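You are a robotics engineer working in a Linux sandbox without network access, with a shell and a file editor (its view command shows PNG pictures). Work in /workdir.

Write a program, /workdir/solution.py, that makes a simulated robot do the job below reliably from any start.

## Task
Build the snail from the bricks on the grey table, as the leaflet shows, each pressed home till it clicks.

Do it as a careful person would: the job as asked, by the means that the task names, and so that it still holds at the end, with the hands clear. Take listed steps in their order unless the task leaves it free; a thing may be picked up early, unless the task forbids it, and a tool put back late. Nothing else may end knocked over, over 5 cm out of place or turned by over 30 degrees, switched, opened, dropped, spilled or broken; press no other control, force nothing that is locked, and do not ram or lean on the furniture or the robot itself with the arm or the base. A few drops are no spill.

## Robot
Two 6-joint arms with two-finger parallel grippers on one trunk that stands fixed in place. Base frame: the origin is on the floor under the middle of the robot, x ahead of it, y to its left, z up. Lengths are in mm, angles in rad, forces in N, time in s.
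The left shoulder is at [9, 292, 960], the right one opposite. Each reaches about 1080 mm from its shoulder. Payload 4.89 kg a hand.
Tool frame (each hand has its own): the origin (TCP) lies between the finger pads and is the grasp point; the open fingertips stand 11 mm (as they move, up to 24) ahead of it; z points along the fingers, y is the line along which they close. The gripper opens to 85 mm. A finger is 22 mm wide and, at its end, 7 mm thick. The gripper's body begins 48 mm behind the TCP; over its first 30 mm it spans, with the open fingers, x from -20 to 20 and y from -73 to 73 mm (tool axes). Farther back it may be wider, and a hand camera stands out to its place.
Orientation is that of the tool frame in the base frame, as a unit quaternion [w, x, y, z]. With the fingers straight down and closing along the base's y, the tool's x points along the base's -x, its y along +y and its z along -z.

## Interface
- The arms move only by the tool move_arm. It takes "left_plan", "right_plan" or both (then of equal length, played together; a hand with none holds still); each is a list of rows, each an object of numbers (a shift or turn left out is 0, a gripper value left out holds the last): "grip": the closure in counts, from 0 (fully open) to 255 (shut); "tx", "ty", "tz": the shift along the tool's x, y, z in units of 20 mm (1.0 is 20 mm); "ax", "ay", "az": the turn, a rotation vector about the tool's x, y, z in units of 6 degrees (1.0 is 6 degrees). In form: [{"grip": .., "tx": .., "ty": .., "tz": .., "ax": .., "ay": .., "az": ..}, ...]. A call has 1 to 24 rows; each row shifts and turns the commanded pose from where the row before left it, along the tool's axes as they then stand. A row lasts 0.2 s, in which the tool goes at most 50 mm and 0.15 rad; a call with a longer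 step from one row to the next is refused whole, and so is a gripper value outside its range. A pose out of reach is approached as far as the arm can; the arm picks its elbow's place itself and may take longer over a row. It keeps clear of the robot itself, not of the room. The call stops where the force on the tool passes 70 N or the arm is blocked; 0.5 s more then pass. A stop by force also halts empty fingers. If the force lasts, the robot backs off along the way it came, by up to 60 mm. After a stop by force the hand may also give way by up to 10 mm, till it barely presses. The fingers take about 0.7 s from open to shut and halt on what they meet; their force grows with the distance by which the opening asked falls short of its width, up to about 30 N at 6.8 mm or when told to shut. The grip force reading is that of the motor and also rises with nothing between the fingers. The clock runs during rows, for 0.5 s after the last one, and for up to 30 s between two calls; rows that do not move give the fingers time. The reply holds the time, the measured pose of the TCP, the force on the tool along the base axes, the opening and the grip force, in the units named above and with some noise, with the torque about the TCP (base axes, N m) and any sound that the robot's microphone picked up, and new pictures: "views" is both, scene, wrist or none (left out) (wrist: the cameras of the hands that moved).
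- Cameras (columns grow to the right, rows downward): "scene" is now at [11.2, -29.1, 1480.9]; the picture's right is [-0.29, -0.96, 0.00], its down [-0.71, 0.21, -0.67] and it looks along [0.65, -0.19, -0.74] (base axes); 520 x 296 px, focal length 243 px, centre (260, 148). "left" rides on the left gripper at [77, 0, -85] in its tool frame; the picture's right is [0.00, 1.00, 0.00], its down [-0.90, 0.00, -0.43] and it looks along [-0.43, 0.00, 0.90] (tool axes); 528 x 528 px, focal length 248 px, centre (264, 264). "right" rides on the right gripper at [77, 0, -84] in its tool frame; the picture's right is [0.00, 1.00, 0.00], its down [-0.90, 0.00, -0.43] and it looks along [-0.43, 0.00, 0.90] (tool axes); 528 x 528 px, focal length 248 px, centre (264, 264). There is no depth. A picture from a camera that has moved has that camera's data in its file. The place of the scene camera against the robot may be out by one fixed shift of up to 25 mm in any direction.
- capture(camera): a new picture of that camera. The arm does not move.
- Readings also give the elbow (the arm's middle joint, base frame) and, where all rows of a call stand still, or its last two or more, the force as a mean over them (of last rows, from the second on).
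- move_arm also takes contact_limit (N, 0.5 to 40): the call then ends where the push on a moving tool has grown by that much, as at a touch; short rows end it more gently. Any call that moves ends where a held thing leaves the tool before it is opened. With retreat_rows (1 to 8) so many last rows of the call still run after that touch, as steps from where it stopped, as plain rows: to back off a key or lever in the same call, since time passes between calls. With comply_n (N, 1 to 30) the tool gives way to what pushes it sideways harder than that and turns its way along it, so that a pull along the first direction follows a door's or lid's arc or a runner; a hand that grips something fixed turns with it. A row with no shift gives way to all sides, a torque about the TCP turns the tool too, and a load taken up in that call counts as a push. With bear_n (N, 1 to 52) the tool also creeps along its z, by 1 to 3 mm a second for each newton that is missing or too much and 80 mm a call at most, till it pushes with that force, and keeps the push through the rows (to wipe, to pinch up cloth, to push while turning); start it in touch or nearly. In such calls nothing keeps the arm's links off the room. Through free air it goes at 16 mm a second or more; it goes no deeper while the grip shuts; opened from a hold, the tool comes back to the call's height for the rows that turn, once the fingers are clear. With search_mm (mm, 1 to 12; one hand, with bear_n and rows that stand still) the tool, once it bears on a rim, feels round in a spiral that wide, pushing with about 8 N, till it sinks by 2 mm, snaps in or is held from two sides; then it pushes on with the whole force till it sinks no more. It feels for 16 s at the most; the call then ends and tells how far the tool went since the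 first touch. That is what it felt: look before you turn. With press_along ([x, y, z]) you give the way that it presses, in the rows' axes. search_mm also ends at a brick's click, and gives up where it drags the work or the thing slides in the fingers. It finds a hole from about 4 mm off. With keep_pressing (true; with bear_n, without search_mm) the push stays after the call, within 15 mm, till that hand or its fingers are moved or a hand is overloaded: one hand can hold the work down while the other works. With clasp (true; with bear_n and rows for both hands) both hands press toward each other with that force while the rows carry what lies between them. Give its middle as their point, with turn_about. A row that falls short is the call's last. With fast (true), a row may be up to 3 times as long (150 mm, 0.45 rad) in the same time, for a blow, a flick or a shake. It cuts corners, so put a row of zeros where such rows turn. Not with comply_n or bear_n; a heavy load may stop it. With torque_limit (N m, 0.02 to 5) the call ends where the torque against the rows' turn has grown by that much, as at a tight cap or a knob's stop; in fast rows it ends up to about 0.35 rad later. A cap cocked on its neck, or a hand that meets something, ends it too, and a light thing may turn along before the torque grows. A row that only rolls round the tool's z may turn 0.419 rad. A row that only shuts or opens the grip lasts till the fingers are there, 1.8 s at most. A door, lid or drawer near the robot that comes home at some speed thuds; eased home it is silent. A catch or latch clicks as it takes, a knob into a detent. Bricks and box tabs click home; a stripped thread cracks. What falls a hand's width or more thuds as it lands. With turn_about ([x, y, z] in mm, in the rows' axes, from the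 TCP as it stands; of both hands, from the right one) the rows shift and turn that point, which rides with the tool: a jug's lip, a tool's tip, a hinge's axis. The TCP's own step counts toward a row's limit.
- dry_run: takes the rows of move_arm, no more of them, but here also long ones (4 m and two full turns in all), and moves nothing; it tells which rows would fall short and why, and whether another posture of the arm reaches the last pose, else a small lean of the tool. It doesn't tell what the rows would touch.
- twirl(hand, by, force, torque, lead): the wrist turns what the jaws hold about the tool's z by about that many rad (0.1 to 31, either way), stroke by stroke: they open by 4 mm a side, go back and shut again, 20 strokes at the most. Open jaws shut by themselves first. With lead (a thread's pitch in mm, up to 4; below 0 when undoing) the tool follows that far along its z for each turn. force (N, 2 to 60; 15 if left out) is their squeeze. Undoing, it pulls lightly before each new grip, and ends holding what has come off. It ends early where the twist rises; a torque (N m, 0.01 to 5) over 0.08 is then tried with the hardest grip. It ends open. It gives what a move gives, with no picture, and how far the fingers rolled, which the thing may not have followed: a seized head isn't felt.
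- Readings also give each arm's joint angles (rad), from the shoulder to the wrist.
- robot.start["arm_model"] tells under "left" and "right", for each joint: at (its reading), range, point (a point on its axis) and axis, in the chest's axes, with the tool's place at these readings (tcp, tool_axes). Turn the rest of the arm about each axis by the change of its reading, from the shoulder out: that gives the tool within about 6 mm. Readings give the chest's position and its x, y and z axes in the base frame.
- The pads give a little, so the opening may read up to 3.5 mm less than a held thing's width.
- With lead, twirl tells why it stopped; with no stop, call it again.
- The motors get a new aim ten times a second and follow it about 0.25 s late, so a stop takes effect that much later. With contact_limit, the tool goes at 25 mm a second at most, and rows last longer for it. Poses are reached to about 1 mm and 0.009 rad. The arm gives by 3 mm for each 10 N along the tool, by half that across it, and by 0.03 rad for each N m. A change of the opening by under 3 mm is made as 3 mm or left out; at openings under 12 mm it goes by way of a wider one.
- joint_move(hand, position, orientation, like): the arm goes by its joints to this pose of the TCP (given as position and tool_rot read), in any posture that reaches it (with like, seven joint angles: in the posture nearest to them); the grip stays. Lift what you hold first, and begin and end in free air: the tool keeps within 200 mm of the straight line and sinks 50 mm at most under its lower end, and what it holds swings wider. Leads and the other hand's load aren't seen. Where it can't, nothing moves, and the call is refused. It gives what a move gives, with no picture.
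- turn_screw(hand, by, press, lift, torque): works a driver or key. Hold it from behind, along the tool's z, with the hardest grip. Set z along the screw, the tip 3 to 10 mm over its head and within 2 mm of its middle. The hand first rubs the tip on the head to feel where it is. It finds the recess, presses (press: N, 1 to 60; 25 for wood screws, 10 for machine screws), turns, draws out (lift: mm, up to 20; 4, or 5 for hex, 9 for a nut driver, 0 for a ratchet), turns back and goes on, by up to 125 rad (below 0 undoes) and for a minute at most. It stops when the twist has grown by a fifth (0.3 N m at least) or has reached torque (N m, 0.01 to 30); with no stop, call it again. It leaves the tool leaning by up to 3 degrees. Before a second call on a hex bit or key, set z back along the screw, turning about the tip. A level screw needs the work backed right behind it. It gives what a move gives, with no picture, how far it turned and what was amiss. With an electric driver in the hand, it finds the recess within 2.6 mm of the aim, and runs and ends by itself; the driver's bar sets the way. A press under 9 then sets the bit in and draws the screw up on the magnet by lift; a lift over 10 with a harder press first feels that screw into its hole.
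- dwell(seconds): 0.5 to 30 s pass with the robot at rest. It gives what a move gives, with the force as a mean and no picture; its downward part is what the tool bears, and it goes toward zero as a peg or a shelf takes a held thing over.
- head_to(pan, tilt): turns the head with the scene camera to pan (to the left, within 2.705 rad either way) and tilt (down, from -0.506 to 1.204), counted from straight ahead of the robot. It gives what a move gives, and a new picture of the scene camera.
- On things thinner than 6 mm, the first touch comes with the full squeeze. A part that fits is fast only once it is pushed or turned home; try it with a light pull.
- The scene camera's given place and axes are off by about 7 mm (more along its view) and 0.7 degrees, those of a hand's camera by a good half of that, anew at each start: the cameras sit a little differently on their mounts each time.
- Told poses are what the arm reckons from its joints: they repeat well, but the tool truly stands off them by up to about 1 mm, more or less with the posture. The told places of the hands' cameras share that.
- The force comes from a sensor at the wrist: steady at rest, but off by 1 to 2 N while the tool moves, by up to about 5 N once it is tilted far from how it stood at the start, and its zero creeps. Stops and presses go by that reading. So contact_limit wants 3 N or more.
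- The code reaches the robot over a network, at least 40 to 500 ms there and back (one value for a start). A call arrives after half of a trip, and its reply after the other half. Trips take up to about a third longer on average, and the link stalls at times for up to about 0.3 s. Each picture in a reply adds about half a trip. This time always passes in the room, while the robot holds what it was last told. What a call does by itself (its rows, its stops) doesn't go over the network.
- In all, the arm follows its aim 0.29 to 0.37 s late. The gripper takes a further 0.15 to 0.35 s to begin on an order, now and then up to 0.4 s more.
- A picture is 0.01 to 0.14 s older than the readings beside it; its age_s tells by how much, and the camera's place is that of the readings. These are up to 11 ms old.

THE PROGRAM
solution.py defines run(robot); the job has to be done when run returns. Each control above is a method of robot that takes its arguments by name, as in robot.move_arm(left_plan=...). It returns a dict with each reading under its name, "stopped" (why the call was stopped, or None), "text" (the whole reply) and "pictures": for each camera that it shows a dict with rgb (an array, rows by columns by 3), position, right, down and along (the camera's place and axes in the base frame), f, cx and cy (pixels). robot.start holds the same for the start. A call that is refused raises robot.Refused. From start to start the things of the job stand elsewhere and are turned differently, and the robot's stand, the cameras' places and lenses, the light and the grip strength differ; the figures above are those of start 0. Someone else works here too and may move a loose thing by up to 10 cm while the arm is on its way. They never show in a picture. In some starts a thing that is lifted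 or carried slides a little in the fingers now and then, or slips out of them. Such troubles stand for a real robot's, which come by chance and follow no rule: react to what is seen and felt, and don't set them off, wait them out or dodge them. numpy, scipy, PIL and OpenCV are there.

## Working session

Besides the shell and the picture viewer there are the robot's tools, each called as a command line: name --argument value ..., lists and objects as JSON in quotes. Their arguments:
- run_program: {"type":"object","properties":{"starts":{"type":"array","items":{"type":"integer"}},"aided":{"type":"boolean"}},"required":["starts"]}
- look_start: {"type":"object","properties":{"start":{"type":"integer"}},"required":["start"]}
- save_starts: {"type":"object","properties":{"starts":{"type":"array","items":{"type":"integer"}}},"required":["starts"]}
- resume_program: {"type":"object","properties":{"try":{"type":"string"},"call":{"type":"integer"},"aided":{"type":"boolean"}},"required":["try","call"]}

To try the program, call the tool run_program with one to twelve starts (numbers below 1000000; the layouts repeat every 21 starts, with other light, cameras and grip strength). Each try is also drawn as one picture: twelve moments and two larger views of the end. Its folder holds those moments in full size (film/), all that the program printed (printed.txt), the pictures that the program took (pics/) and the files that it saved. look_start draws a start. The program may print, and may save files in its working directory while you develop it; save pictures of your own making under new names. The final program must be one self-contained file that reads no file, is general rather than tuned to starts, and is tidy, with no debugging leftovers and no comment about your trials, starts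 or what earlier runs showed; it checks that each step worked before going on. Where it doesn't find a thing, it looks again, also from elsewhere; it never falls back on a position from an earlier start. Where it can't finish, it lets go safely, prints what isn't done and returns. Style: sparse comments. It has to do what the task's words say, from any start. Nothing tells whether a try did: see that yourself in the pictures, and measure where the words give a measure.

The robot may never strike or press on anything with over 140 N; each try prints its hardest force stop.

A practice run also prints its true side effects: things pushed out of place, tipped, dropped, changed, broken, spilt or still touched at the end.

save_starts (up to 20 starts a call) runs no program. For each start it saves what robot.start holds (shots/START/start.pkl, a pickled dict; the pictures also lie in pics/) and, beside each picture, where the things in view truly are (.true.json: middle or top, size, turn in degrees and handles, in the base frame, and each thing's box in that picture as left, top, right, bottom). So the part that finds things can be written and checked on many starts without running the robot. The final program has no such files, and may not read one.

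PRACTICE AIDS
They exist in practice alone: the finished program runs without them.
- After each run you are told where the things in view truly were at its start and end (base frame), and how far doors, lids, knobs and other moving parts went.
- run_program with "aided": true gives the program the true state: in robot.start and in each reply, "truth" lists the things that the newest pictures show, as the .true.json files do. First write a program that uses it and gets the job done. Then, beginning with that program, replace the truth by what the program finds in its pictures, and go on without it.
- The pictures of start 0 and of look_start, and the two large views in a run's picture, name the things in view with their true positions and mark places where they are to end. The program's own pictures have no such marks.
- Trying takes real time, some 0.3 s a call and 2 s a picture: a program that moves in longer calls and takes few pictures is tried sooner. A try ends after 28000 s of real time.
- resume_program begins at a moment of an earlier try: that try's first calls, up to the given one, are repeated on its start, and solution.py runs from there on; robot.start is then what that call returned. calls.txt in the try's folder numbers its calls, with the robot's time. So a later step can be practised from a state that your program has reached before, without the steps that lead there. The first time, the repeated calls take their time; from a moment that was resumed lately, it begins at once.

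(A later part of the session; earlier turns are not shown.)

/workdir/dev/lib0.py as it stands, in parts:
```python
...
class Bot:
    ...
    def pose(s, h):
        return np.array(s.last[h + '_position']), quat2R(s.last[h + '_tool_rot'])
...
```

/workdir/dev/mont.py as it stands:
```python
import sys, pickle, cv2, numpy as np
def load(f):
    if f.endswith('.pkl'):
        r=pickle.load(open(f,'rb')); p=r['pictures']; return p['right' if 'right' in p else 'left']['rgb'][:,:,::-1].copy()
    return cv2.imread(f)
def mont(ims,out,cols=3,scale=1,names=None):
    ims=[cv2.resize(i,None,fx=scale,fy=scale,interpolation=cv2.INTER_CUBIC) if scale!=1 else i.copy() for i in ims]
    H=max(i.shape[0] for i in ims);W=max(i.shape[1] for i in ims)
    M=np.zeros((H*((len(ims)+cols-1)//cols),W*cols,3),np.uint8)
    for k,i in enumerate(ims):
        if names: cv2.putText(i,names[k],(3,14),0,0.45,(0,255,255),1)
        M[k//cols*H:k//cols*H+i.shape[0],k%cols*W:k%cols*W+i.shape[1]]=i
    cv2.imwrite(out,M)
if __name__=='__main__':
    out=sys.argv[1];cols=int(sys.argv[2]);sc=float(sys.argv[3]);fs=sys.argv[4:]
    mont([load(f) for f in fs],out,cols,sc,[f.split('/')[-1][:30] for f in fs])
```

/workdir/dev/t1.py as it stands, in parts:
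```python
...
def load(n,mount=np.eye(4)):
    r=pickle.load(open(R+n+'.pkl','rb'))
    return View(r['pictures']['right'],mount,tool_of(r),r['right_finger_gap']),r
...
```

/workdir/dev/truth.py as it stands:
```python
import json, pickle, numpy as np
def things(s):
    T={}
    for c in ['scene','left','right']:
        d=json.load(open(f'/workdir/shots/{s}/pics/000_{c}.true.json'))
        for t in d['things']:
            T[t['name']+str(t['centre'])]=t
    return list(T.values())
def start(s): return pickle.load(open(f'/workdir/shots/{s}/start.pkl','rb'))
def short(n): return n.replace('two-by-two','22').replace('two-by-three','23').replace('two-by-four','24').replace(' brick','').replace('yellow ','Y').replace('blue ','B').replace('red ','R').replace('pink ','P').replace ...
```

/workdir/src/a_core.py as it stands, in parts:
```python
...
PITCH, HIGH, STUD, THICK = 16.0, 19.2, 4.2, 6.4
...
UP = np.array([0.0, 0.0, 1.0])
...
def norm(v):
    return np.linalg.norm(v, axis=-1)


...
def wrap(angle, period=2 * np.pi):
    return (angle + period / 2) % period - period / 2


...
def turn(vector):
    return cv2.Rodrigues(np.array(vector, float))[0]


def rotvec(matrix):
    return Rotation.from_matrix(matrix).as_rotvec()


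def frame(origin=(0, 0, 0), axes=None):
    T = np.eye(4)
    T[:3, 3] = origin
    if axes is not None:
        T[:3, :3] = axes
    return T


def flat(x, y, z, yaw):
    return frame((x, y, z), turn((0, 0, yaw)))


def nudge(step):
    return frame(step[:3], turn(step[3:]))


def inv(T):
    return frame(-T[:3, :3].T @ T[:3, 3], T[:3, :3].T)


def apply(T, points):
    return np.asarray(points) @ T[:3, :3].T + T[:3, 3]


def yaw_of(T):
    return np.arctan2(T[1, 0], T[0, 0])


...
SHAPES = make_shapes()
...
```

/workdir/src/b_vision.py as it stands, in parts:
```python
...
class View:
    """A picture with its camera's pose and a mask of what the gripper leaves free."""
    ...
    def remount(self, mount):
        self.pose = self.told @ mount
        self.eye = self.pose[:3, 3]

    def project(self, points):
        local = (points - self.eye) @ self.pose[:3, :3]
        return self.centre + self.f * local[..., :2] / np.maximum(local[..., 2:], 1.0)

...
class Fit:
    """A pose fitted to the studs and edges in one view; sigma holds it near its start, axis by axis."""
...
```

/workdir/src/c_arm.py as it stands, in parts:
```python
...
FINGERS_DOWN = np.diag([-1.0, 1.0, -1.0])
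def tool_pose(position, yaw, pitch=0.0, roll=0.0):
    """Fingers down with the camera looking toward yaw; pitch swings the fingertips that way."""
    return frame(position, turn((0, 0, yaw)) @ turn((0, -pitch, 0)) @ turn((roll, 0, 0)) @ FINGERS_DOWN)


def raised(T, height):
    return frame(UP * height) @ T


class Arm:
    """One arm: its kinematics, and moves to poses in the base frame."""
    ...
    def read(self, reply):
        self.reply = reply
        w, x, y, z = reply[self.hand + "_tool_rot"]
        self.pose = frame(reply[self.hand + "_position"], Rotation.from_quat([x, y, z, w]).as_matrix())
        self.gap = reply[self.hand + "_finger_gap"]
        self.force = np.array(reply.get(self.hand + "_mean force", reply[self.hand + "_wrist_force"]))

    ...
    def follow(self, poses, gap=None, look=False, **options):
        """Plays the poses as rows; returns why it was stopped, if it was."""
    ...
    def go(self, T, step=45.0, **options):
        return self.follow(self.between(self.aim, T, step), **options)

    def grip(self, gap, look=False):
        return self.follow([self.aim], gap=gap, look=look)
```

```bash
cd /workdir; cat > dev/e5.py <<'EOF'
import pickle
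np.set_printoptions(precision=2,suppress=True,linewidth=160)
def run(robot):
    L = Arm(robot, 'left'); L.go(frame([330, 130, 1250], L.pose[:3, :3]))
    a = Arm(robot, 'right'); st = dict(mount=np.eye(4), k=0); TT = {}
    def upd(r):
        for t in r.get('truth', []): TT[t['name']] = t
    upd(robot.start)
    def tp(n): t = TT[n]; return flat(*t['centre'][:2], 740, np.radians(t['yaw']))
    def view():
        upd(a.reply); st['k'] += 1; pickle.dump(a.reply, open(f"v{st['k']:02d}.pkl", 'wb'))
        return View(a.reply['pictures']['right'], st['mount'], a.pose, a.gap)
    def say(tag):
        ex = {k: v for k, v in a.reply.items() if not k.startswith(('left', 'right', 'chest', 'head')) and k not in ('text', 'pictures', 'truth', 'stopped', 'stops so far')}
        print(tag, a.pose[:3, 3], 'F', a.force, 'gap', a.gap, str(ex)[:300], str(a.reply['stopped'])[:300] if a.reply['stopped'] else '')
    P = SHAPES['plate']; PN = 'green base plate'
    c = tp(PN)[:3, 3]; y0 = wrap(yaw_of(tp(PN)), np.pi)
    a.go(tool_pose(c + [-20, -40, 100], y0), look=True); view()
    c = tp(PN)[:3, 3]; obs = []
    for d, yaw in (([-20, -40, 100], y0), ([-50, -10, 100], y0), ([-30, -30, 100], y0 + 1.4), ([20, -60, 130], y0 - 0.5)):
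        a.go(tool_pose(c + d, yaw), look=True); v = view()
        f = Fit(v, P, tp(PN), np.array([5, 5, 5, .02, .02, .1]), reaches=(6, 3, 1.5, 1)); obs.append((v, f))
    def res(x):
        o = []
        for v, f in obs:
            v.remount(nudge(x[:6])); o.append(v.project(apply(flat(x[6], x[7], 740, x[8]), P.studs[f.ids])) - f.pixels)
        return np.r_[np.concatenate(o).ravel() * 0.5, x[:3] / 4, x[3:6] / 0.005]
    s = least_squares(res, np.r_[np.zeros(6), c[:2], yaw_of(tp(PN))]); st['mount'] = nudge(s.x[:6]); print('mount', s.x * [1, 1, 1, 1e3, 1e3, 1e3, 1, 1, 57.3], np.std(s.fun) * 2)
    plate = flat(s.x[6], s.x[7], 740, y0 + wrap(s.x[8] - y0, np.pi))
    built = []
    for name, sh, col, lay, o, mode in (('yellow two-by-four brick', '2x4', -16, 0, (1.5, 1.0), 'search'), ('yellow two-by-two sloped brick', 'slope', -64, 0, (0, 0), 'plain'), ('blue two-by-four brick', '2x4', -16, 1, (0, 0), 'plain'), ('red two-by-two brick', '2x2', -32, 2, (-1.5, 1.5), 'search'), ('pink two-by-two brick', '2x2', 0, 2, (1.5, 1.0), 'topsearch'), ('white round brick', 'round', 48, 0, (0, 0), 'plain')):
        S = SHAPES[sh]; T = tp(name)
        flip = turn((0, 0, np.pi)) if sh == 'slope' else np.eye(3)
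        yaw = y0 + wrap(yaw_of(T) - y0, min(S.symmetry, np.pi))
        a.go(raised(frame(a.aim[:3, 3] * [1, 1, 0], a.aim[:3, :3]), 850)); a.go(tool_pose(T[:3, 3] + UP * 110, yaw), gap=46); a.go(tool_pose(T[:3, 3] + UP * 60, yaw), look=True); v = view()
        T = tp(name); T = flat(*T[:3, 3], yaw + wrap(yaw_of(T) - yaw, S.symmetry))
        f = Fit(v, S, T, np.array([5, 5, .3, 1e-4, 1e-4, .1])); T = f.T; print(name, f.stud_share, f.edge_share, T[:3, 3], tp(name)[:3, 3])
        G = T @ frame([-5 if sh == 'slope' else 0, 0, 0])
        a.go(tool_pose([*G[:2, 3], 740 + 23.3 + 7], yaw + wrap(yaw_of(T) - yaw, np.pi))); a.grip(0); say('grip')
        hold = inv(a.pose) @ T; hold[1, 3] = 0
        a.go(raised(a.aim, 80))
        seat = frame([col, 0, THICK + lay * HIGH], flip)
        goal = plate @ seat
        a.go(raised(goal @ inv(hold), 60)); a.go(raised(goal @ inv(hold), 12), look=True); v = view()
        f = Fit(v, S, a.pose @ hold, np.array([3, 1, 3, .005, .1, .01 if sh != 'round' else .2])); h2 = inv(a.pose) @ f.T; print(' hold', f.stud_share, f.edge_share, (inv(hold) @ h2)[:3, 3], rotvec((inv(hold) @ h2)[:3, :3]) * 57.3); hold = h2
        g = Fit(v, P, plate, np.array([5, 5, .5, .003, .003, .1]), blockers=[(S, f.T)] + [(s_, plate @ T_) for s_, T_ in built]); print(' plate', len(g.ids), g.due, g.edge_share, g.T[:3, 3] - plate[:3, 3]); plate = flat(*g.T[:3, 3], yaw_of(g.T))
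        goal = plate @ seat
        def rel():
            D = inv(goal) @ a.pose @ hold; return np.r_[D[:3, 3], rotvec(D[:3, :3]) * 57.3]
        def check(tag):
            nonlocal plate
            v = view()
            g = Fit(v, P, plate, np.array([5, 5, .5, .003, .003, .1]), blockers=[(s_, plate @ T_) for s_, T_ in built] + [(S, plate @ seat)])
            f = Fit(v, S, g.T @ seat, np.array([3, 3, 3, .1, .1, .1])); D = inv(g.T @ seat) @ f.T
            print(' ', tag, 'plate moved', g.T[:3, 3] - plate[:3, 3], 'brick', D[:3, 3], rotvec(D[:3, :3]) * 57.3, f.stud_share, TT[name]['centre']); plate = flat(*g.T[:2, 3], 740, yaw_of(g.T))
        G = goal @ frame([*o, 0]) @ inv(hold)
        a.go(raised(G, 6)); print('  hover', rel())
        opt = dict(search_mm=3) if mode == 'search' else {}
        a.follow([a.aim] * 8, bear_n=15, **opt); say('  bear'); print('   ', rel())
        if st['k'] < 9: print(a.reply['text'])
        a.follow([a.aim], look=True); say('  after'); check('held')
        a.grip(44); say('  open'); a.aim = a.pose; a.go(raised(a.aim, 35), look=True); say('  up'); check('free'); a.aim = a.pose
        goal = plate @ seat
        top = tool_pose(apply(goal, [-8 if sh == 'slope' else 0, 0, HIGH + STUD + 24]), yaw_of(a.pose @ frame(axes=FINGERS_DOWN)))
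        a.go(raised(top, 10), gap=0); a.grip(0)
        opt = dict(search_mm=3) if mode == 'topsearch' else {}
        a.follow([a.aim] * 10, bear_n=45, **opt); say('  top'); print('    dz', a.pose[:3, 3] - top[:3, 3])
        a.follow([a.aim] * 2); say('  top2')
        a.aim = a.pose; a.go(raised(a.aim, 30)); say('  up'); a.aim = a.pose; a.go(raised(top, 15), gap=46, look=True); check('end')
        built.append((S, seat))
EOF
cat src/a_core.py src/b_vision.py src/c_arm.py dev/e5.py > solution.py
```

```text
(no output)
```

run_program --starts '[4]' --aided true

```text
start 4: the program ran to its end; ended at 218 s after 120 calls; force stops 0; side effects: none; picture: runs/007_start4/film.png
truly, at the start (base frame, mm): green base plate middle [824.0, -325.0, 745.0], turned 142.0 degrees; yellow two-by-two sloped brick middle [580.0, -254.0, 752.0], turned 135.0 degrees; yellow two-by-four brick middle [703.0, -366.0, 752.0], turned -112.0 degrees; yellow two-by-three brick middle [647.0, -222.0, 752.0], turned 7.0 degrees; blue two-by-four brick middle [834.0, -512.0, 752.0], turned 41.0 degrees; yellow two-by-two brick middle [748.0, -433.0, 752.0], turned -87.0 degrees; red two-by-two brick middle [816.0, -447.0, 752.0], turned 130.0 degrees; pink two-by-two brick middle [423.0, -23.0, 752.0], turned -3.0 degrees; yellow two-by-three brick middle [614.0, -82.0, 752.0], turned -124.0 degrees; blue two-by-two sloped brick middle [474.0, -62.0, 752.0], turned -96.0 degrees; blue two-by-two sloped brick middle [773.0, -181.0, 752.0], turned -87.0 degrees; white round brick middle [518.0, -147.0, 752.0], turned -24.0 degrees
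truly, at the end (base frame, mm): 
324.3  828.8] F [-2.8 -2.5 14. ] gap 31.5 {'time_s': 172.2} 
    [ 1.93  0.28 11.74 -0.38 -0.32 -0.2 ]
  after [ 830.5 -324.2  828.8] F [-2.14 -2.37 13.62] gap 31.5 {'time_s': 173.3} 
  held plate moved [0.07 0.05 0.09] brick [-0.31  1.32  0.07] [3.97 3.03 1.32] 0.0 [831.0, -325.0, 809.0]
  open [ 830.4 -324.2  828.7] F [ 0.2  -0.26  0.32] gap 44.7 {'time_s': 175.2} 
  up [ 830.4 -324.1  855.6] F [ 0.3  0.1 -0.1] gap 44.7 {'time_s': 176.3} 
  free plate moved [0.08 0.21 0.05] brick [-4.95 -0.38  8.15] [-0.8   6.22 -0.6 ] 0.25 [831.0, -325.0, 809.0]
  top [ 829.9 -328.4  845. ] F [-0.35 -0.41  8.17] gap 0.0 {'time_s': 185.7, 'the right tool went since the first touch': [1.0, -3.4, -0.1], 'stopped in row 10 (right hand)': 'the held thing left the tool; the commanded pose is now the measured one'} stopped in row 10 (right hand): the held thing left the tool; the commanded pose is now the measured one
    dz [ 0.83 -3.4  12.8 ]
  top2 [ 829.9 -328.4  845. ] F [ 0.37 -0.16  0.83] gap 0.0 {'time_s': 186.9} 
  up [ 829.8 -328.4  874.7] F [0.2 0.1 0. ] gap 0.0 {'time_s': 187.8} 
  end plate moved [-1.43  2.16  0.27] brick [ 1.3   1.06 -1.78] [ 5.27 -0.39  0.48] 0.0 [836.0, -320.0, 809.0]
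white round brick 1.0 0.8888888888888888 [ 517.26 -147.86  739.8 ] [ 518. -147.  740.]
grip [ 517.6 -147.8  770.4] F [ 0.25 -0.29  0.1 ] gap 31.5 {'time_s': 196.5} 
 hold 1.0 0.7142857142857143 [ 0.79 -1.1   0.25] [ 0.41 -1.23 -0.37]
 plate 0 20 0.3050847457627119 [-0.64  0.41  0.  ]
  hover [ 2.01 -0.16 20.74  0.54 -0.6  -0.21]
  bear [ 867.3 -352.1  797.4] F [-3.18 -2.97 16.88] gap 31.9 {'time_s': 204.9} 
    [ 2.04 -0.01 20.65  0.32 -0.31 -0.1 ]
  after [ 867.4 -352.1  797.3] F [-2.59 -2.87 15.55] gap 31.9 {'time_s': 206.0} 
  held plate moved [-0.74  0.04  0.61] brick [ 1.42 -1.62  3.58] [-3.23 -9.26 -0.52] 0.0 [867.0, -352.0, 782.0]
  open [ 867.4 -352.2  796.3] F [ 0.14 -0.1   1.02] gap 43.7 {'time_s': 207.9} 
  up [ 866.5 -350.8  824.7] F [0.4 0.1 0. ] gap 43.7 {'time_s': 209.0} 
  free plate moved [-1.73 -0.43 -0.12] brick [ 1.4   1.22 -1.87] [ 5.47 -4.84 -1.33] 0.25 [789.0, -389.0, 754.0]
  top [ 862.9 -352.6  793.6] F [-8.12 -0.72 29.53] gap 0.0 {'time_s': 214.5, 'heard': 'click'} 
    dz [ 0.5  -0.27 -0.2 ]
  top2 [ 862.9 -352.6  793.6] F [-11.47  -0.98  43.51] gap 0.0 {'time_s': 215.6} 
  up [ 862.7 -352.4  799.9] F [ 0.3 -0.3 -0.3] gap 0.0 {'time_s': 216.6} 
  end plate moved [ 1.37  0.6  -0.07] brick [ 0.66  0.14 -0.54] [-0.89 -0.47  4.82] 0.5 [789.0, -389.0, 754.0]
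```

```bash
cd /workdir; cat runs/007_start4/printed.txt | cut -c1-260
```

```text
mount [  -1.05    3.43   -2.54   -1.1    -0.7     0.8   822.87 -325.87  141.81] 0.15006590592324945
yellow two-by-four brick 1.0 1.0 [ 701.77 -366.66  739.43] [ 703. -366.  740.]
grip [ 701.6 -367.   769.1] F [ 0.12 -0.12  0.38] gap 31.5 {'time_s': 20.9} 
 hold 1.0 1.0 [-0.71 -0.93  0.31] [ 0.06 -0.57 -0.  ]
 plate 20 20 0.6823529411764706 [ 0.26  0.23 -0.15]
  hover [ 1.02  0.69  5.1  -0.25 -0.11 -0.28]
  bear [ 815.7 -313.4  779.4] F [-0.38 -0.16  7.85] gap 31.5 {'time_s': 46.2, 'the right tool went since the first touch': [1.3, 2.8, -0.1]} 
    [ 1.35  3.89  3.79 -0.32 -0.26  0.09]
time_s: 46.2
left_position: [329.7, 130.0, 1249.5]
left_tool_rot: [0.0, -0.001, 1.0, 0.0]
left_wrist_force: [0.1, -0.5, 0.6]
left_mean force: [-0.21, -0.4, 0.55]
left_moment: [0.08, 0.02, 0.01]
left_finger_gap: 85.3
left_grasp_force: 0.0
left_joint angles: [0.476, -0.239, 0.0, 1.501, 1.264, 1.571, 0.476]
left_elbow: [-32.9, 460.0, 1373.0]
right_position: [815.7, -313.4, 779.4]
right_tool_rot: [-0.005, 0.326, 0.945, -0.002]
right_wrist_force: [-1.8, 0.5, 8.3]
right_mean force: [-0.38, -0.16, 7.85]
right_moment: [-0.11, -0.07, 0.0]
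right_finger_gap: 31.5
right_grasp_force: 21.6
right_joint angles: [-0.037, 0.869, 0.0, 1.274, 2.131, 1.571, 0.63]
right_elbow: [383.9, -425.1, 1235.0]
right joints allow a turn about the tool's z of: [2.443, -3.665]
the right tool went since the first touch: [1.3, 2.8, -0.1]
chest position: [-0.2, 0.3, 960.1]
chest axes: [[1.0, 0.0, 0.0003], [0.0, 1.0, -0.0001], [-0.0003, 0.0001, 1.0]]
head pan, tilt: [-0.199, 0.878]
  after [ 815.7 -313.4  779.4] F [-2.28 -0.07  8.16] gap 31.5 {'time_s': 47.4} 
  held plate moved [-0.38  0.41  0.1 ] brick [-2.28  1.69  1.33] [ 5.65 -0.59  0.99] 0.4 [815.0, -313.0, 762.0]
  open [ 815.6 -313.4  779.3] F [-0.21 -0.13  0.1 ] gap 44.7 {'time_s': 49.3} 
  up [ 816.  -313.3  810.5] F [ 0.2 -0.4  0.1] gap 44.7 {'time_s': 50.4} 
  free plate moved [-0.03 -0.2  -0.22] brick [ 4.11 -0.31 -2.57] [-0.76 -6.27 -1.19] 0.0 [815.0, -313.0, 762.0]
  top [ 809.8 -316.2  798.2] F [-9.2  -0.13 32.59] gap 0.0 {'time_s': 55.7} 
    dz [-0.32 -0.63  4.4 ]
  top2 [ 809.9 -316.2  798.2] F [-12.18  -0.28  43.43] gap 0.0 {'time_s': 57.0} 
  up [ 810.1 -316.1  805.3] F [-0.3 -0.2 -0.2] gap 0.0 {'time_s': 58.0} 
  end plate moved [ 0.84 -0.11 -0.29] brick [-3.77 -4.04  7.88] [-10.74   0.6   -0.09] 0.0 [816.0, -313.0, 762.0]
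yellow two-by-two sloped brick 1.0 0.9545454545454546 [ 578.62 -254.96  739.47] [ 580. -254.  740.]
grip [ 582.2 -258.9  771.1] F [ 0.4  -0.31  0.42] gap 31.5 {'time_s': 66.6} 
 hold 1.0 1.0 [-0.22  0.77 -0.7 ] [-0.12 -0.25 -0.4 ]
 plate 6 6 0.921875 [ 0.43  0.21 -0.25]
  hover [-0.27  0.24  5.81  0.16 -0.03 -0.02]
  bear [ 778.6 -288.5  777.4] F [-2.14 -0.79 11.64] gap 31.5 {'time_s': 74.3, 'heard': 'click'} 
    [-0.76 -0.09 -1.12  0.05  0.29 -0.17]
  after [ 778.6 -288.5  777.3] F [-2.81 -0.95 15.87] gap 31.5 {'time_s': 75.5} 
  held plate moved [-0.35  0.24 -0.22] brick [-0.33 -0.21 -0.45] [-0.99 -0.    0.31] 1.0 [774.0, -285.0, 758.0]
  open [ 778.6 -288.5  777.3] F [-0.12 -0.09  0.46] gap 44.7 {'time_s': 77.4} 
  up [ 778.2 -288.1  804.5] F [ 0.2 -0.3  0. ] gap 44.7 {'time_s': 78.5} 
  free plate moved [-0.01  0.01 -0.29] brick [-0.66 -0.26 -1.05] [-0.8   0.13  0.21] 1.0 [774.0, -285.0, 758.0]
  top [ 779.7 -290.9  794. ] F [-8.07 -0.98 30.13] gap 0.0 {'time_s': 83.9} 
    dz [ 0.19 -0.32  0.2 ]
  top2 [ 779.8 -290.9  794. ] F [-11.62  -1.46  44.51] gap 0.0 {'time_s': 85.0} 
  up [ 779.8 -291.1  801.7] F [-0.1 -0.3 -0.5] gap 0.0 {'time_s': 85.9} 
  end plate moved [ 0.58 -0.12 -0.25] brick [-0.72 -0.24 -1.14] [-0.8   0.18  0.48] 1.0 [775.0, -285.0, 758.0]
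blue two-by-four brick 1.0 0.9125 [ 833.75 -512.01  739.55] [ 834. -512.  740.]
grip [ 833.6 -511.9  770.6] F [ 0.17 -0.16  0.19] gap 31.5 {'time_s': 95.2} 
 hold 1.0 1.0 [ 1.06 -0.69 -0.44] [ 0.08 -0.27 -0.18]
 plate 16 17 0.6666666666666666 [ 0.35  0.13 -0.06]
  hover [ 0.63 -0.39  7.37 -0.18 -0.24  0.12]
  bear [ 812.1 -314.4  804.4] F [-2.13 -0.7  13.55] gap 31.5 {'time_s': 103.8} 
    [ 0.72 -0.19  7.37 -0.18 -0.24  0.12]
  after [ 812.1 -314.5  804.4] F [-1.72 -0.8  14.98] gap 31.5 {'time_s': 104.9} 
  held plate moved [ 0.11  0.08 -0.03] brick [-2.49  0.71  4.85] [2.76 3.39 0.65] 0.0 [813.0, -315.0, 786.0]
  open [ 812.  -314.5  804.4] F [-0.03  0.    0.3 ] gap 44.7 {'time_s': 107.1} 
  up [ 811.2 -314.3  831.8] F [ 0.1  0.  -0.1] gap 44.7 {'time_s': 108.2} 
  free plate moved [-0.13 -0.12 -0.39] brick [-2.58  0.27  2.95] [1.5  7.81 1.16] 0.375 [813.0, -315.0, 786.0]
  top [ 813.1 -314.9  821.7] F [-7.55 -1.19 35.15] gap 0.0 {'time_s': 113.8} 
    dz [1.17 0.33 8.7 ]
  top2 [ 813.2 -314.9  821.7] F [-9.05 -1.57 44.82] gap 0.0 {'time_s': 114.9} 
  up [ 812.5 -314.7  828.2] F [0.  0.1 0.2] gap 0.0 {'time_s': 115.8} 
  end plate moved [ 0.31  0.07 -0.39] brick [ 0.33 -0.44 -0.39] [-4.26 -5.6  -0.88] 0.0 [813.0, -315.0, 786.0]
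red two-by-two brick 1.0 1.0 [ 815.23 -448.05  739.66] [ 816. -447.  740.]
grip [ 815.3 -448.1  770.8] F [-0.01 -0.15  0.19] gap 31.5 {'time_s': 126.0} 
 hold 1.0 0.9705882352941176 [-0.06 -1.08 -0.71] [0.1  0.74 0.09]
 plate 18 20 0.6818181818181818 [-0.11 -0.03 -0.1 ]
  hover [-0.15  1.09 10.36  0.29 -0.19 -0.05]
  bear [ 800.1 -305.   824. ] F [-0.01 -0.42  7.98] gap 31.5 {'time_s': 142.4, 'the right tool went since the first touch': [-0.4, -1.8, -2.8], 'heard': 'click', 'stopped in row 8 (right hand)': 'it sank and bears again, or is held from two sides; the commande
    [ 0.48 -0.19  7.46  0.32  0.07 -0.05]
  after [ 800.2 -305.1  824. ] F [ 0.18 -0.47  0.32] gap 31.5 {'time_s': 143.6} 
  held plate moved [2.34 1.29 1.  ] brick [-5.39 -0.06  4.34] [-1.58  6.19  1.16] 0.5 [800.0, -305.0, 805.0]
  open [ 800.2 -305.1  824. ] F [ 0.22 -0.5   0.08] gap 44.7 {'time_s': 145.1} 
  up [ 800.  -305.3  858.9] F [ 0.7  0.1 -0.4] gap 44.7 {'time_s': 146.2} 
  free plate moved [ 1.88 -1.25  0.06] brick [-1.84 -2.31  6.81] [ 1.97 -0.48  0.43] 1.0 [801.0, -305.0, 805.0]
  top [ 804.5 -305.   840.6] F [-6.46  0.17 35.31] gap 0.0 {'time_s': 151.5} 
    dz [0.78 0.33 8.4 ]
  top2 [ 804.5 -305.1  840.6] F [-8.72  0.17 46.49] gap 0.0 {'time_s': 152.6} 
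  up [ 804.5 -305.2  846. ] F [ 0.1 -0.5  0.1] gap 0.0 {'time_s': 153.6} 
  end plate moved [ 0.02 -0.04 -0.12] brick [ 2.62  2.   -3.32] [9.81 2.66 2.11] 0.25 [802.0, -306.0, 805.0]
pink two-by-two brick 1.0 1.0 [421.99 -23.14 739.71] [423. -23. 740.]
grip [421.9 -23.  771.2] F [0.24 0.11 0.44] gap 31.5 {'time_s': 163.2} 
 hold 1.0 0.6764705882352942 [ 1.58 -1.14 -0.78] [ 0.18 -0.89 -0.08]
 plate 16 16 0.9473684210526315 [-0.05 -0.22 -0.01]
  hover [ 1.83 -0.03 11.74 -0.67 -0.18 -0.2 ]
  bear [ 830.4 -324.3  828.8] F [-2.8 -2.5 14. ] gap 31.5 {'time_s': 172.2} 
    [ 1.93  0.28 11.74 -0.38 -0.32 -0.2 ]
  after [ 830.5 -324.2  828.8] F [-2.14 -2.37 13.62] gap 31.5 {'time_s': 173.3} 
  held plate moved [0.07 0.05 0.09] brick [-0.31  1.32  0.07] [3.97 3.03 1.32] 0.0 [831.0, -325.0, 809.0]
  open [ 830.4 -324.2  828.7] F [ 0.2  -0.26  0.32] gap 44.7 {'time_s': 175.2} 
  up [ 830.4 -324.1  855.6] F [ 0.3  0.1 -0.1] gap 44.7 {'time_s': 176.3} 
  free plate moved [0.08 0.21 0.05] brick [-4.95 -0.38  8.15] [-0.8   6.22 -0.6 ] 0.25 [831.0, -325.0, 809.0]
  top [ 829.9 -328.4  845. ] F [-0.35 -0.41  8.17] gap 0.0 {'time_s': 185.7, 'the right tool went since the first touch': [1.0, -3.4, -0.1], 'stopped in row 10 (right hand)': 'the held thing left the tool; the commanded pose is now the measured one'} stopped i
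    dz [ 0.83 -3.4  12.8 ]
  top2 [ 829.9 -328.4  845. ] F [ 0.37 -0.16  0.83] gap 0.0 {'time_s': 186.9} 
  up [ 829.8 -328.4  874.7] F [0.2 0.1 0. ] gap 0.0 {'time_s': 187.8} 
  end plate moved [-1.43  2.16  0.27] brick [ 1.3   1.06 -1.78] [ 5.27 -0.39  0.48] 0.0 [836.0, -320.0, 809.0]
white round brick 1.0 0.8888888888888888 [ 517.26 -147.86  739.8 ] [ 518. -147.  740.]
grip [ 517.6 -147.8  770.4] F [ 0.25 -0.29  0.1 ] gap 31.5 {'time_s': 196.5} 
 hold 1.0 0.7142857142857143 [ 0.79 -1.1   0.25] [ 0.41 -1.23 -0.37]
 plate 0 20 0.3050847457627119 [-0.64  0.41  0.  ]
  hover [ 2.01 -0.16 20.74  0.54 -0.6  -0.21]
  bear [ 867.3 -352.1  797.4] F [-3.18 -2.97 16.88] gap 31.9 {'time_s': 204.9} 
    [ 2.04 -0.01 20.65  0.32 -0.31 -0.1 ]
  after [ 867.4 -352.1  797.3] F [-2.59 -2.87 15.55] gap 31.9 {'time_s': 206.0} 
  held plate moved [-0.74  0.04  0.61] brick [ 1.42 -1.62  3.58] [-3.23 -9.26 -0.52] 0.0 [867.0, -352.0, 782.0]
  open [ 867.4 -352.2  796.3] F [ 0.14 -0.1   1.02] gap 43.7 {'time_s': 207.9} 
  up [ 866.5 -350.8  824.7] F [0.4 0.1 0. ] gap 43.7 {'time_s': 209.0} 
  free plate moved [-1.73 -0.43 -0.12] brick [ 1.4   1.22 -1.87] [ 5.47 -4.84 -1.33] 0.25 [789.0, -389.0, 754.0]
  top [ 862.9 -352.6  793.6] F [-8.12 -0.72 29.53] gap 0.0 {'time_s': 214.5, 'heard': 'click'} 
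    dz [ 0.5  -0.27 -0.2 ]
  top2 [ 862.9 -352.6  793.6] F [-11.47  -0.98  43.51] gap 0.0 {'time_s': 215.6} 
  up [ 862.7 -352.4  799.9] F [ 0.3 -0.3 -0.3] gap 0.0 {'time_s': 216.6} 
  end plate moved [ 1.37  0.6  -0.07] brick [ 0.66  0.14 -0.54] [-0.89 -0.47  4.82] 0.5 [789.0, -389.0, 754.0]
```

View /workdir/runs/007_start4/film.png

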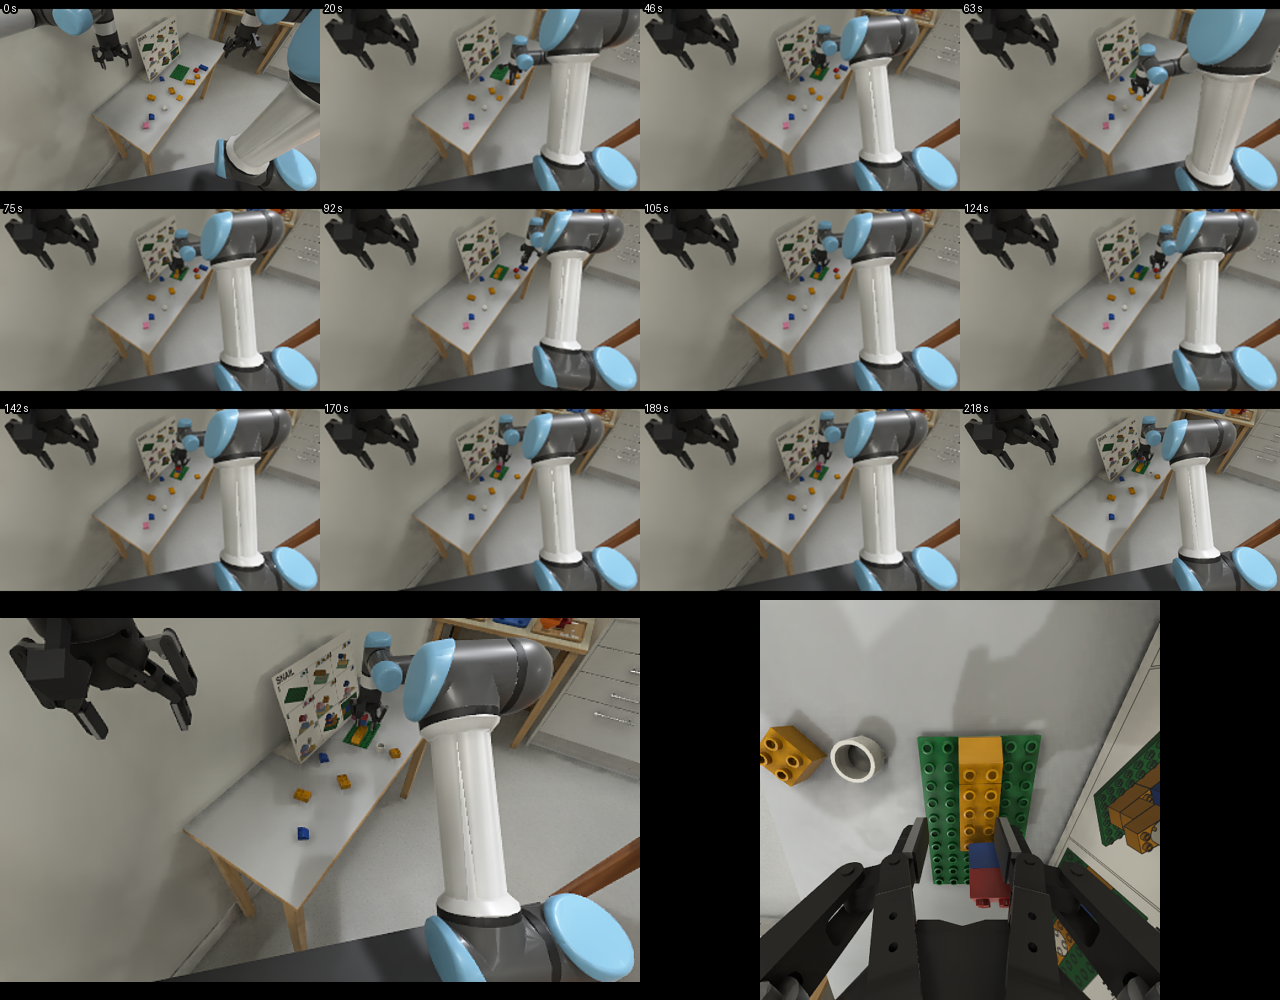

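```bash
cd /workdir; cat > dev/t3.py <<'EOF'
exec(open('/workdir/dev/t1.py').read().split("if __name__")[0])
import glob
mount=nudge([-1.05,3.43,-2.54,-1.1e-3,-0.7e-3,0.8e-3])
names={'two-by-four':'2x4','two-by-three':'2x3','sloped':'slope','round':'round','two-by-two':'2x2'}
def kind(n):
    for k,v in names.items():
        if k in n: return v
for run in ['006_start4','007_start4']:
  R=f'runs/{run}/'
  for fn in sorted(glob.glob(R+'v*.pkl')):
    v,r=load(fn.split('/')[-1][:-4],mount)
    for t in r['truth']:
        k=kind(t['name'])
        if not k or t['centre'][2]>753: continue
        T=flat(*t['centre'][:2],740,np.radians(t['yaw'])); S=SHAPES[k]
        d=norm(T[:3,3]-v.eye)
        if d>215: continue
        f=Fit(v,S,T,np.array([5,5,.001,1e-5,1e-5,.1]))
        if f.due<len(S.studs) or len(f.ids)<f.due: continue
        pts,nr,px,st,e,s=f.dbg
        def sol(us,ue):
            def res(x):
                P=f.T@nudge([x[0],x[1],x[2],0,0,x[3]]); o=[]
                if us: o.append((v.project(apply(P,S.studs[f.ids]))-f.pixels).ravel())
                if ue: o.append((((v.project(apply(P,pts))-px)*nr).sum(1))[st&(abs(e)<1)])
                return np.concatenate(o)
            q=least_squares(res,np.zeros(4)); return q.x[2], np.std(q.fun)
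        # outward edge residual in mm by class with studs-only flat pose
        q=least_squares(lambda x:(v.project(apply(f.T@flat(x[0],x[1],0,x[2]),S.studs[f.ids]))-f.pixels).ravel(),np.zeros(3)).x
        P=f.T@flat(q[0],q[1],0,q[2]); c=v.project(apply(P,[0,0,10])); pp=v.project(apply(P,pts))
        out=np.sign(((pp-c)*nr).sum(1)); ee=-((pp-px)*nr).sum(1)*out*d/v.f
        top=pts[:,2]>19; bot=pts[:,2]<0.1; ok=st&(abs(ee)<1)
        m=lambda z:round(float(np.median(ee[z&ok])),2) if (z&ok).any() else None
        print(fn[-7:-4],t['name'][:6],k,int(d),'studs z %.2f (%.2f)'%sol(1,0),'edges z %.2f (%.2f)'%sol(0,1),'shift',q[:2],'top',m(top),'bot',m(bot),'vert',m(~top&~bot))
EOF
python dev/t3.py
```

```text
v01 yellow 2x4 197 studs z -0.03 (0.05) edges z -1.32 (0.14) shift [-0.012 -0.052] top -0.33 bot -0.06 vert -0.52
v02 yellow 2x4 197 studs z -0.11 (0.04) edges z -1.35 (0.14) shift [-0.01  -0.051] top -0.39 bot -0.06 vert -0.63
v03 yellow 2x4 203 studs z -0.28 (0.09) edges z -1.25 (0.16) shift [0.008 0.039] top -0.2 bot -0.17 vert -0.25
v04 yellow 2x4 195 studs z 0.13 (0.06) edges z -1.95 (0.10) shift [-0.017 -0.003] top -0.22 bot -0.16 vert -0.35
v04 yellow 2x2 190 studs z 1.88 (0.13) edges z -2.15 (0.14) shift [0.101 0.021] top -0.3 bot 0.23 vert -0.22
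v04 red tw 2x2 207 studs z -0.52 (0.02) edges z -2.61 (0.12) shift [0.014 0.012] top -0.22 bot -0.29 vert -0.42
v06 yellow 2x4 165 studs z -0.11 (0.07) edges z -1.39 (0.15) shift [-0.034 -0.014] top -0.21 bot -0.17 vert -0.4
v07 yellow 2x2 211 studs z 0.09 (0.05) edges z -1.80 (0.13) shift [-0.087 -0.071] top -0.38 bot -0.45 vert -0.39
v10 blue t 2x4 166 studs z 0.03 (0.10) edges z -1.36 (0.14) shift [-0.072 -0.015] top -0.24 bot -0.29 vert -0.37
v10 yellow 2x2 199 studs z -0.06 (0.04) edges z -2.26 (0.16) shift [ 0.055 -0.04 ] top -0.26 bot -0.47 vert -0.44
v13 blue t slope 194 studs z -0.47 (0.00) edges z -2.34 (0.25) shift [ 0.006 -0.001] top -0.39 bot -0.58 vert -0.6
v14 yellow 2x2 155 studs z 0.12 (0.08) edges z -1.96 (0.20) shift [-0.021 -0.036] top -0.36 bot -0.16 vert -0.27
v14 red tw 2x2 166 studs z -0.22 (0.03) edges z -1.21 (0.17) shift [0.087 0.004] top -0.07 bot -0.41 vert -0.34
v15 blue t slope 195 studs z 0.91 (0.00) edges z -2.15 (0.22) shift [ 0.014 -0.121] top -0.29 bot -0.43 vert -0.39
v16 blue t slope 184 studs z -0.30 (0.00) edges z -1.99 (0.23) shift [ 0.026 -0.122] top -0.34 bot -0.49 vert -0.38
v17 blue t slope 207 studs z 0.24 (0.00) edges z -2.49 (0.20) shift [ 0.044 -0.166] top -0.28 bot -0.47 vert -0.46
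v18 yellow 2x2 166 studs z 0.49 (0.09) edges z -1.79 (0.20) shift [ 0.049 -0.094] top -0.25 bot -0.32 vert -0.38
v01 yellow 2x4 197 studs z -0.03 (0.05) edges z -1.32 (0.14) shift [-0.012 -0.052] top -0.33 bot -0.06 vert -0.52
v02 yellow 2x4 197 studs z -0.11 (0.04) edges z -1.35 (0.14) shift [-0.01  -0.051] top -0.39 bot -0.06 vert -0.63
v03 yellow 2x4 203 studs z -0.36 (0.09) edges z -1.30 (0.15) shift [0.015 0.037] top -0.19 bot -0.16 vert -0.25
v04 yellow 2x4 196 studs z 0.41 (0.03) edges z -1.89 (0.12) shift [-0.021 -0.007] top -0.22 bot -0.15 vert -0.32
v04 yellow 2x2 190 studs z 1.33 (0.12) edges z -2.65 (0.15) shift [0.088 0.062] top -0.4 bot 0.12 vert -0.23
v04 red tw 2x2 208 studs z -0.12 (0.02) edges z -2.31 (0.12) shift [0.011 0.019] top -0.23 bot -0.29 vert -0.39
v06 yellow 2x4 164 studs z -0.29 (0.06) edges z -1.56 (0.14) shift [-0.046 -0.003] top -0.23 bot -0.24 vert -0.48
v07 yellow 2x2 211 studs z -0.11 (0.04) edges z -1.67 (0.10) shift [-0.067 -0.07 ] top -0.27 bot -0.4 vert -0.37
v11 yellow slope 166 studs z -0.45 (0.00) edges z -1.91 (0.20) shift [0.096 0.033] top -0.22 bot -0.31 vert -0.29
v12 blue t slope 162 studs z -0.02 (0.00) edges z -1.62 (0.17) shift [ 0.045 -0.196] top -0.41 bot -0.46 vert -0.39
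v13 blue t slope 150 studs z -0.14 (0.00) edges z -1.25 (0.27) shift [ 0.095 -0.204] top -0.44 bot -0.48 vert -0.41
v14 blue t slope 173 studs z -0.16 (0.00) edges z -1.66 (0.23) shift [ 0.039 -0.154] top -0.37 bot -0.41 vert -0.25
v15 blue t slope 177 studs z -0.45 (0.00) edges z -1.80 (0.22) shift [ 0.049 -0.183] top -0.36 bot -0.42 vert -0.4
v16 blue t 2x4 166 studs z 0.22 (0.09) edges z -1.44 (0.22) shift [-0.054 -0.007] top -0.26 bot -0.14 vert -0.35
v16 yellow 2x2 199 studs z 0.34 (0.05) edges z -2.34 (0.17) shift [ 0.049 -0.034] top -0.33 bot -0.45 vert -0.47
v19 blue t slope 202 studs z 0.48 (0.00) edges z -2.51 (0.19) shift [ 0.037 -0.064] top -0.3 bot -0.56 vert -0.59
v20 blue t slope 199 studs z 0.32 (0.00) edges z -2.34 (0.25) shift [ 0.017 -0.055] top -0.33 bot -0.55 vert -0.52
v21 yellow 2x2 156 studs z -0.05 (0.09) edges z -1.91 (0.20) shift [-0.024 -0.041] top -0.4 bot -0.14 vert -0.32
v21 red tw 2x2 167 studs z -0.14 (0.03) edges z -1.15 (0.18) shift [0.04 0.01] top -0.08 bot -0.25 vert -0.29
v22 blue t slope 197 studs z 0.63 (0.00) edges z -2.08 (0.18) shift [ 0.035 -0.105] top -0.25 bot -0.42 vert -0.33
v23 blue t slope 192 studs z -0.04 (0.00) edges z -2.14 (0.22) shift [ 0.019 -0.139] top -0.32 bot -0.44 vert -0.43
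v25 blue t slope 213 studs z 0.05 (0.00) edges z -2.44 (0.20) shift [ 0.051 -0.141] top -0.24 bot -0.44 vert -0.32
v26 pink t 2x2 167 studs z 0.89 (0.07) edges z -1.44 (0.22) shift [-0.015 -0.012] top -0.16 bot -0.32 vert -0.31
v31 blue t slope 160 studs z 0.04 (0.00) edges z -1.78 (0.32) shift [0.093 0.006] top -0.14 bot -0.35 vert -0.4
v31 white  round 166 studs z -0.38 (0.05) edges z -0.26 (0.31) shift [-0.031 -0.01 ] top -0.19 bot -0.16 vert -0.02
```

```bash
cd /workdir; ls runs/003_start2 runs/004_start0 | tr '\n' ' '; python dev/mont.py pics/m1.png 3 1 runs/003_start2/leaf*.pkl runs/007_start4/v01.pkl runs/007_start4/v04.pkl runs/007_start4/v05.pkl; python - <<'EOF'
import sys; sys.path.insert(0,'dev')
from truth import *
for s in range(20):
    T=things(s)
    L=[t for t in T if 'leaflet' in t['name']]; P=[t for t in T if 'plate' in t['name']]
    print(s,[(t['centre'],t['size'],t['yaw']) for t in L],[(t['centre'],t['yaw']) for t in P], sorted(set(t['name'] for t in T if 'brick' not in t['name'])-{'snail leaflet','green base plate'}))
EOF
```

```text
runs/003_start2: calls.txt film film.png leaf0.pkl leaf1.pkl leaf2.pkl leaf3.pkl leaf4.pkl leaf5.pkl leaf6.pkl pics printed.txt solution.py  runs/004_start0: after.pkl b_blue_two-by-two_sloped_brick.pkl b_white_round_brick.pkl b_yellow_two-by-four_brick.pkl b_yellow_two-by-two_sloped_brick.pkl calls.txt film film.png grip100.pkl grip110.pkl grip120.pkl grip140.pkl grip160.pkl grip200.pkl grip255.pkl grip60.pkl held0.pkl held1.pkl hover0.pkl hover1.pkl pics pl0.pkl pl1.pkl pl2.pkl pl3.pkl pl4.pkl pl5.pkl pre.pkl pressed.pkl printed.txt solution.py touch.pkl 0 [] [([784.0, -331.0, 745.0], -58.0)] []
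1 [] [([746.0, -287.0, 745.0], 141.0)] []
2 [([892.0, -156.0, 887.0], [420.0, 126.0, 293.0], -48.0)] [([781.0, -348.0, 745.0], -163.0)] []
3 [] [([786.0, -321.0, 745.0], 132.0)] []
4 [] [([824.0, -325.0, 745.0], 142.0)] []
5 [] [([818.0, -407.0, 745.0], -124.0)] []
6 [] [([768.0, -317.0, 745.0], 33.0)] []
7 [([931.0, -176.0, 887.0], [420.0, 126.0, 293.0], -45.0)] [([801.0, -322.0, 745.0], 83.0)] []
8 [([975.0, -227.0, 887.0], [420.0, 126.0, 293.0], -45.0)] [([871.0, -378.0, 745.0], -49.0)] []
9 [] [([752.0, -320.0, 745.0], 41.0)] []
10 [([939.0, -192.0, 887.0], [420.0, 126.0, 293.0], -45.0)] [([737.0, -306.0, 745.0], 133.0)] []
11 [([923.0, -186.0, 887.0], [420.0, 126.0, 293.0], -42.0)] [([820.0, -290.0, 745.0], -39.0)] []
12 [([920.0, -170.0, 887.0], [420.0, 126.0, 293.0], -47.0)] [([950.0, -475.0, 745.0], 58.0)] []
13 [] [([753.0, -388.0, 745.0], 131.0)] []
14 [] [([954.0, -494.0, 745.0], 30.0)] []
15 [([939.0, 121.0, 887.0], [420.0, 126.0, 293.0], -135.0)] [([806.0, 225.0, 745.0], -87.0)] []
16 [([920.0, -181.0, 887.0], [420.0, 126.0, 293.0], -45.0)] [([731.0, -292.0, 745.0], 132.0)] []
17 [] [([789.0, -368.0, 745.0], -130.0)] []
18 [] [([796.0, -305.0, 745.0], 135.0)] []
19 [] [([830.0, -290.0, 745.0], -60.0)] []
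```

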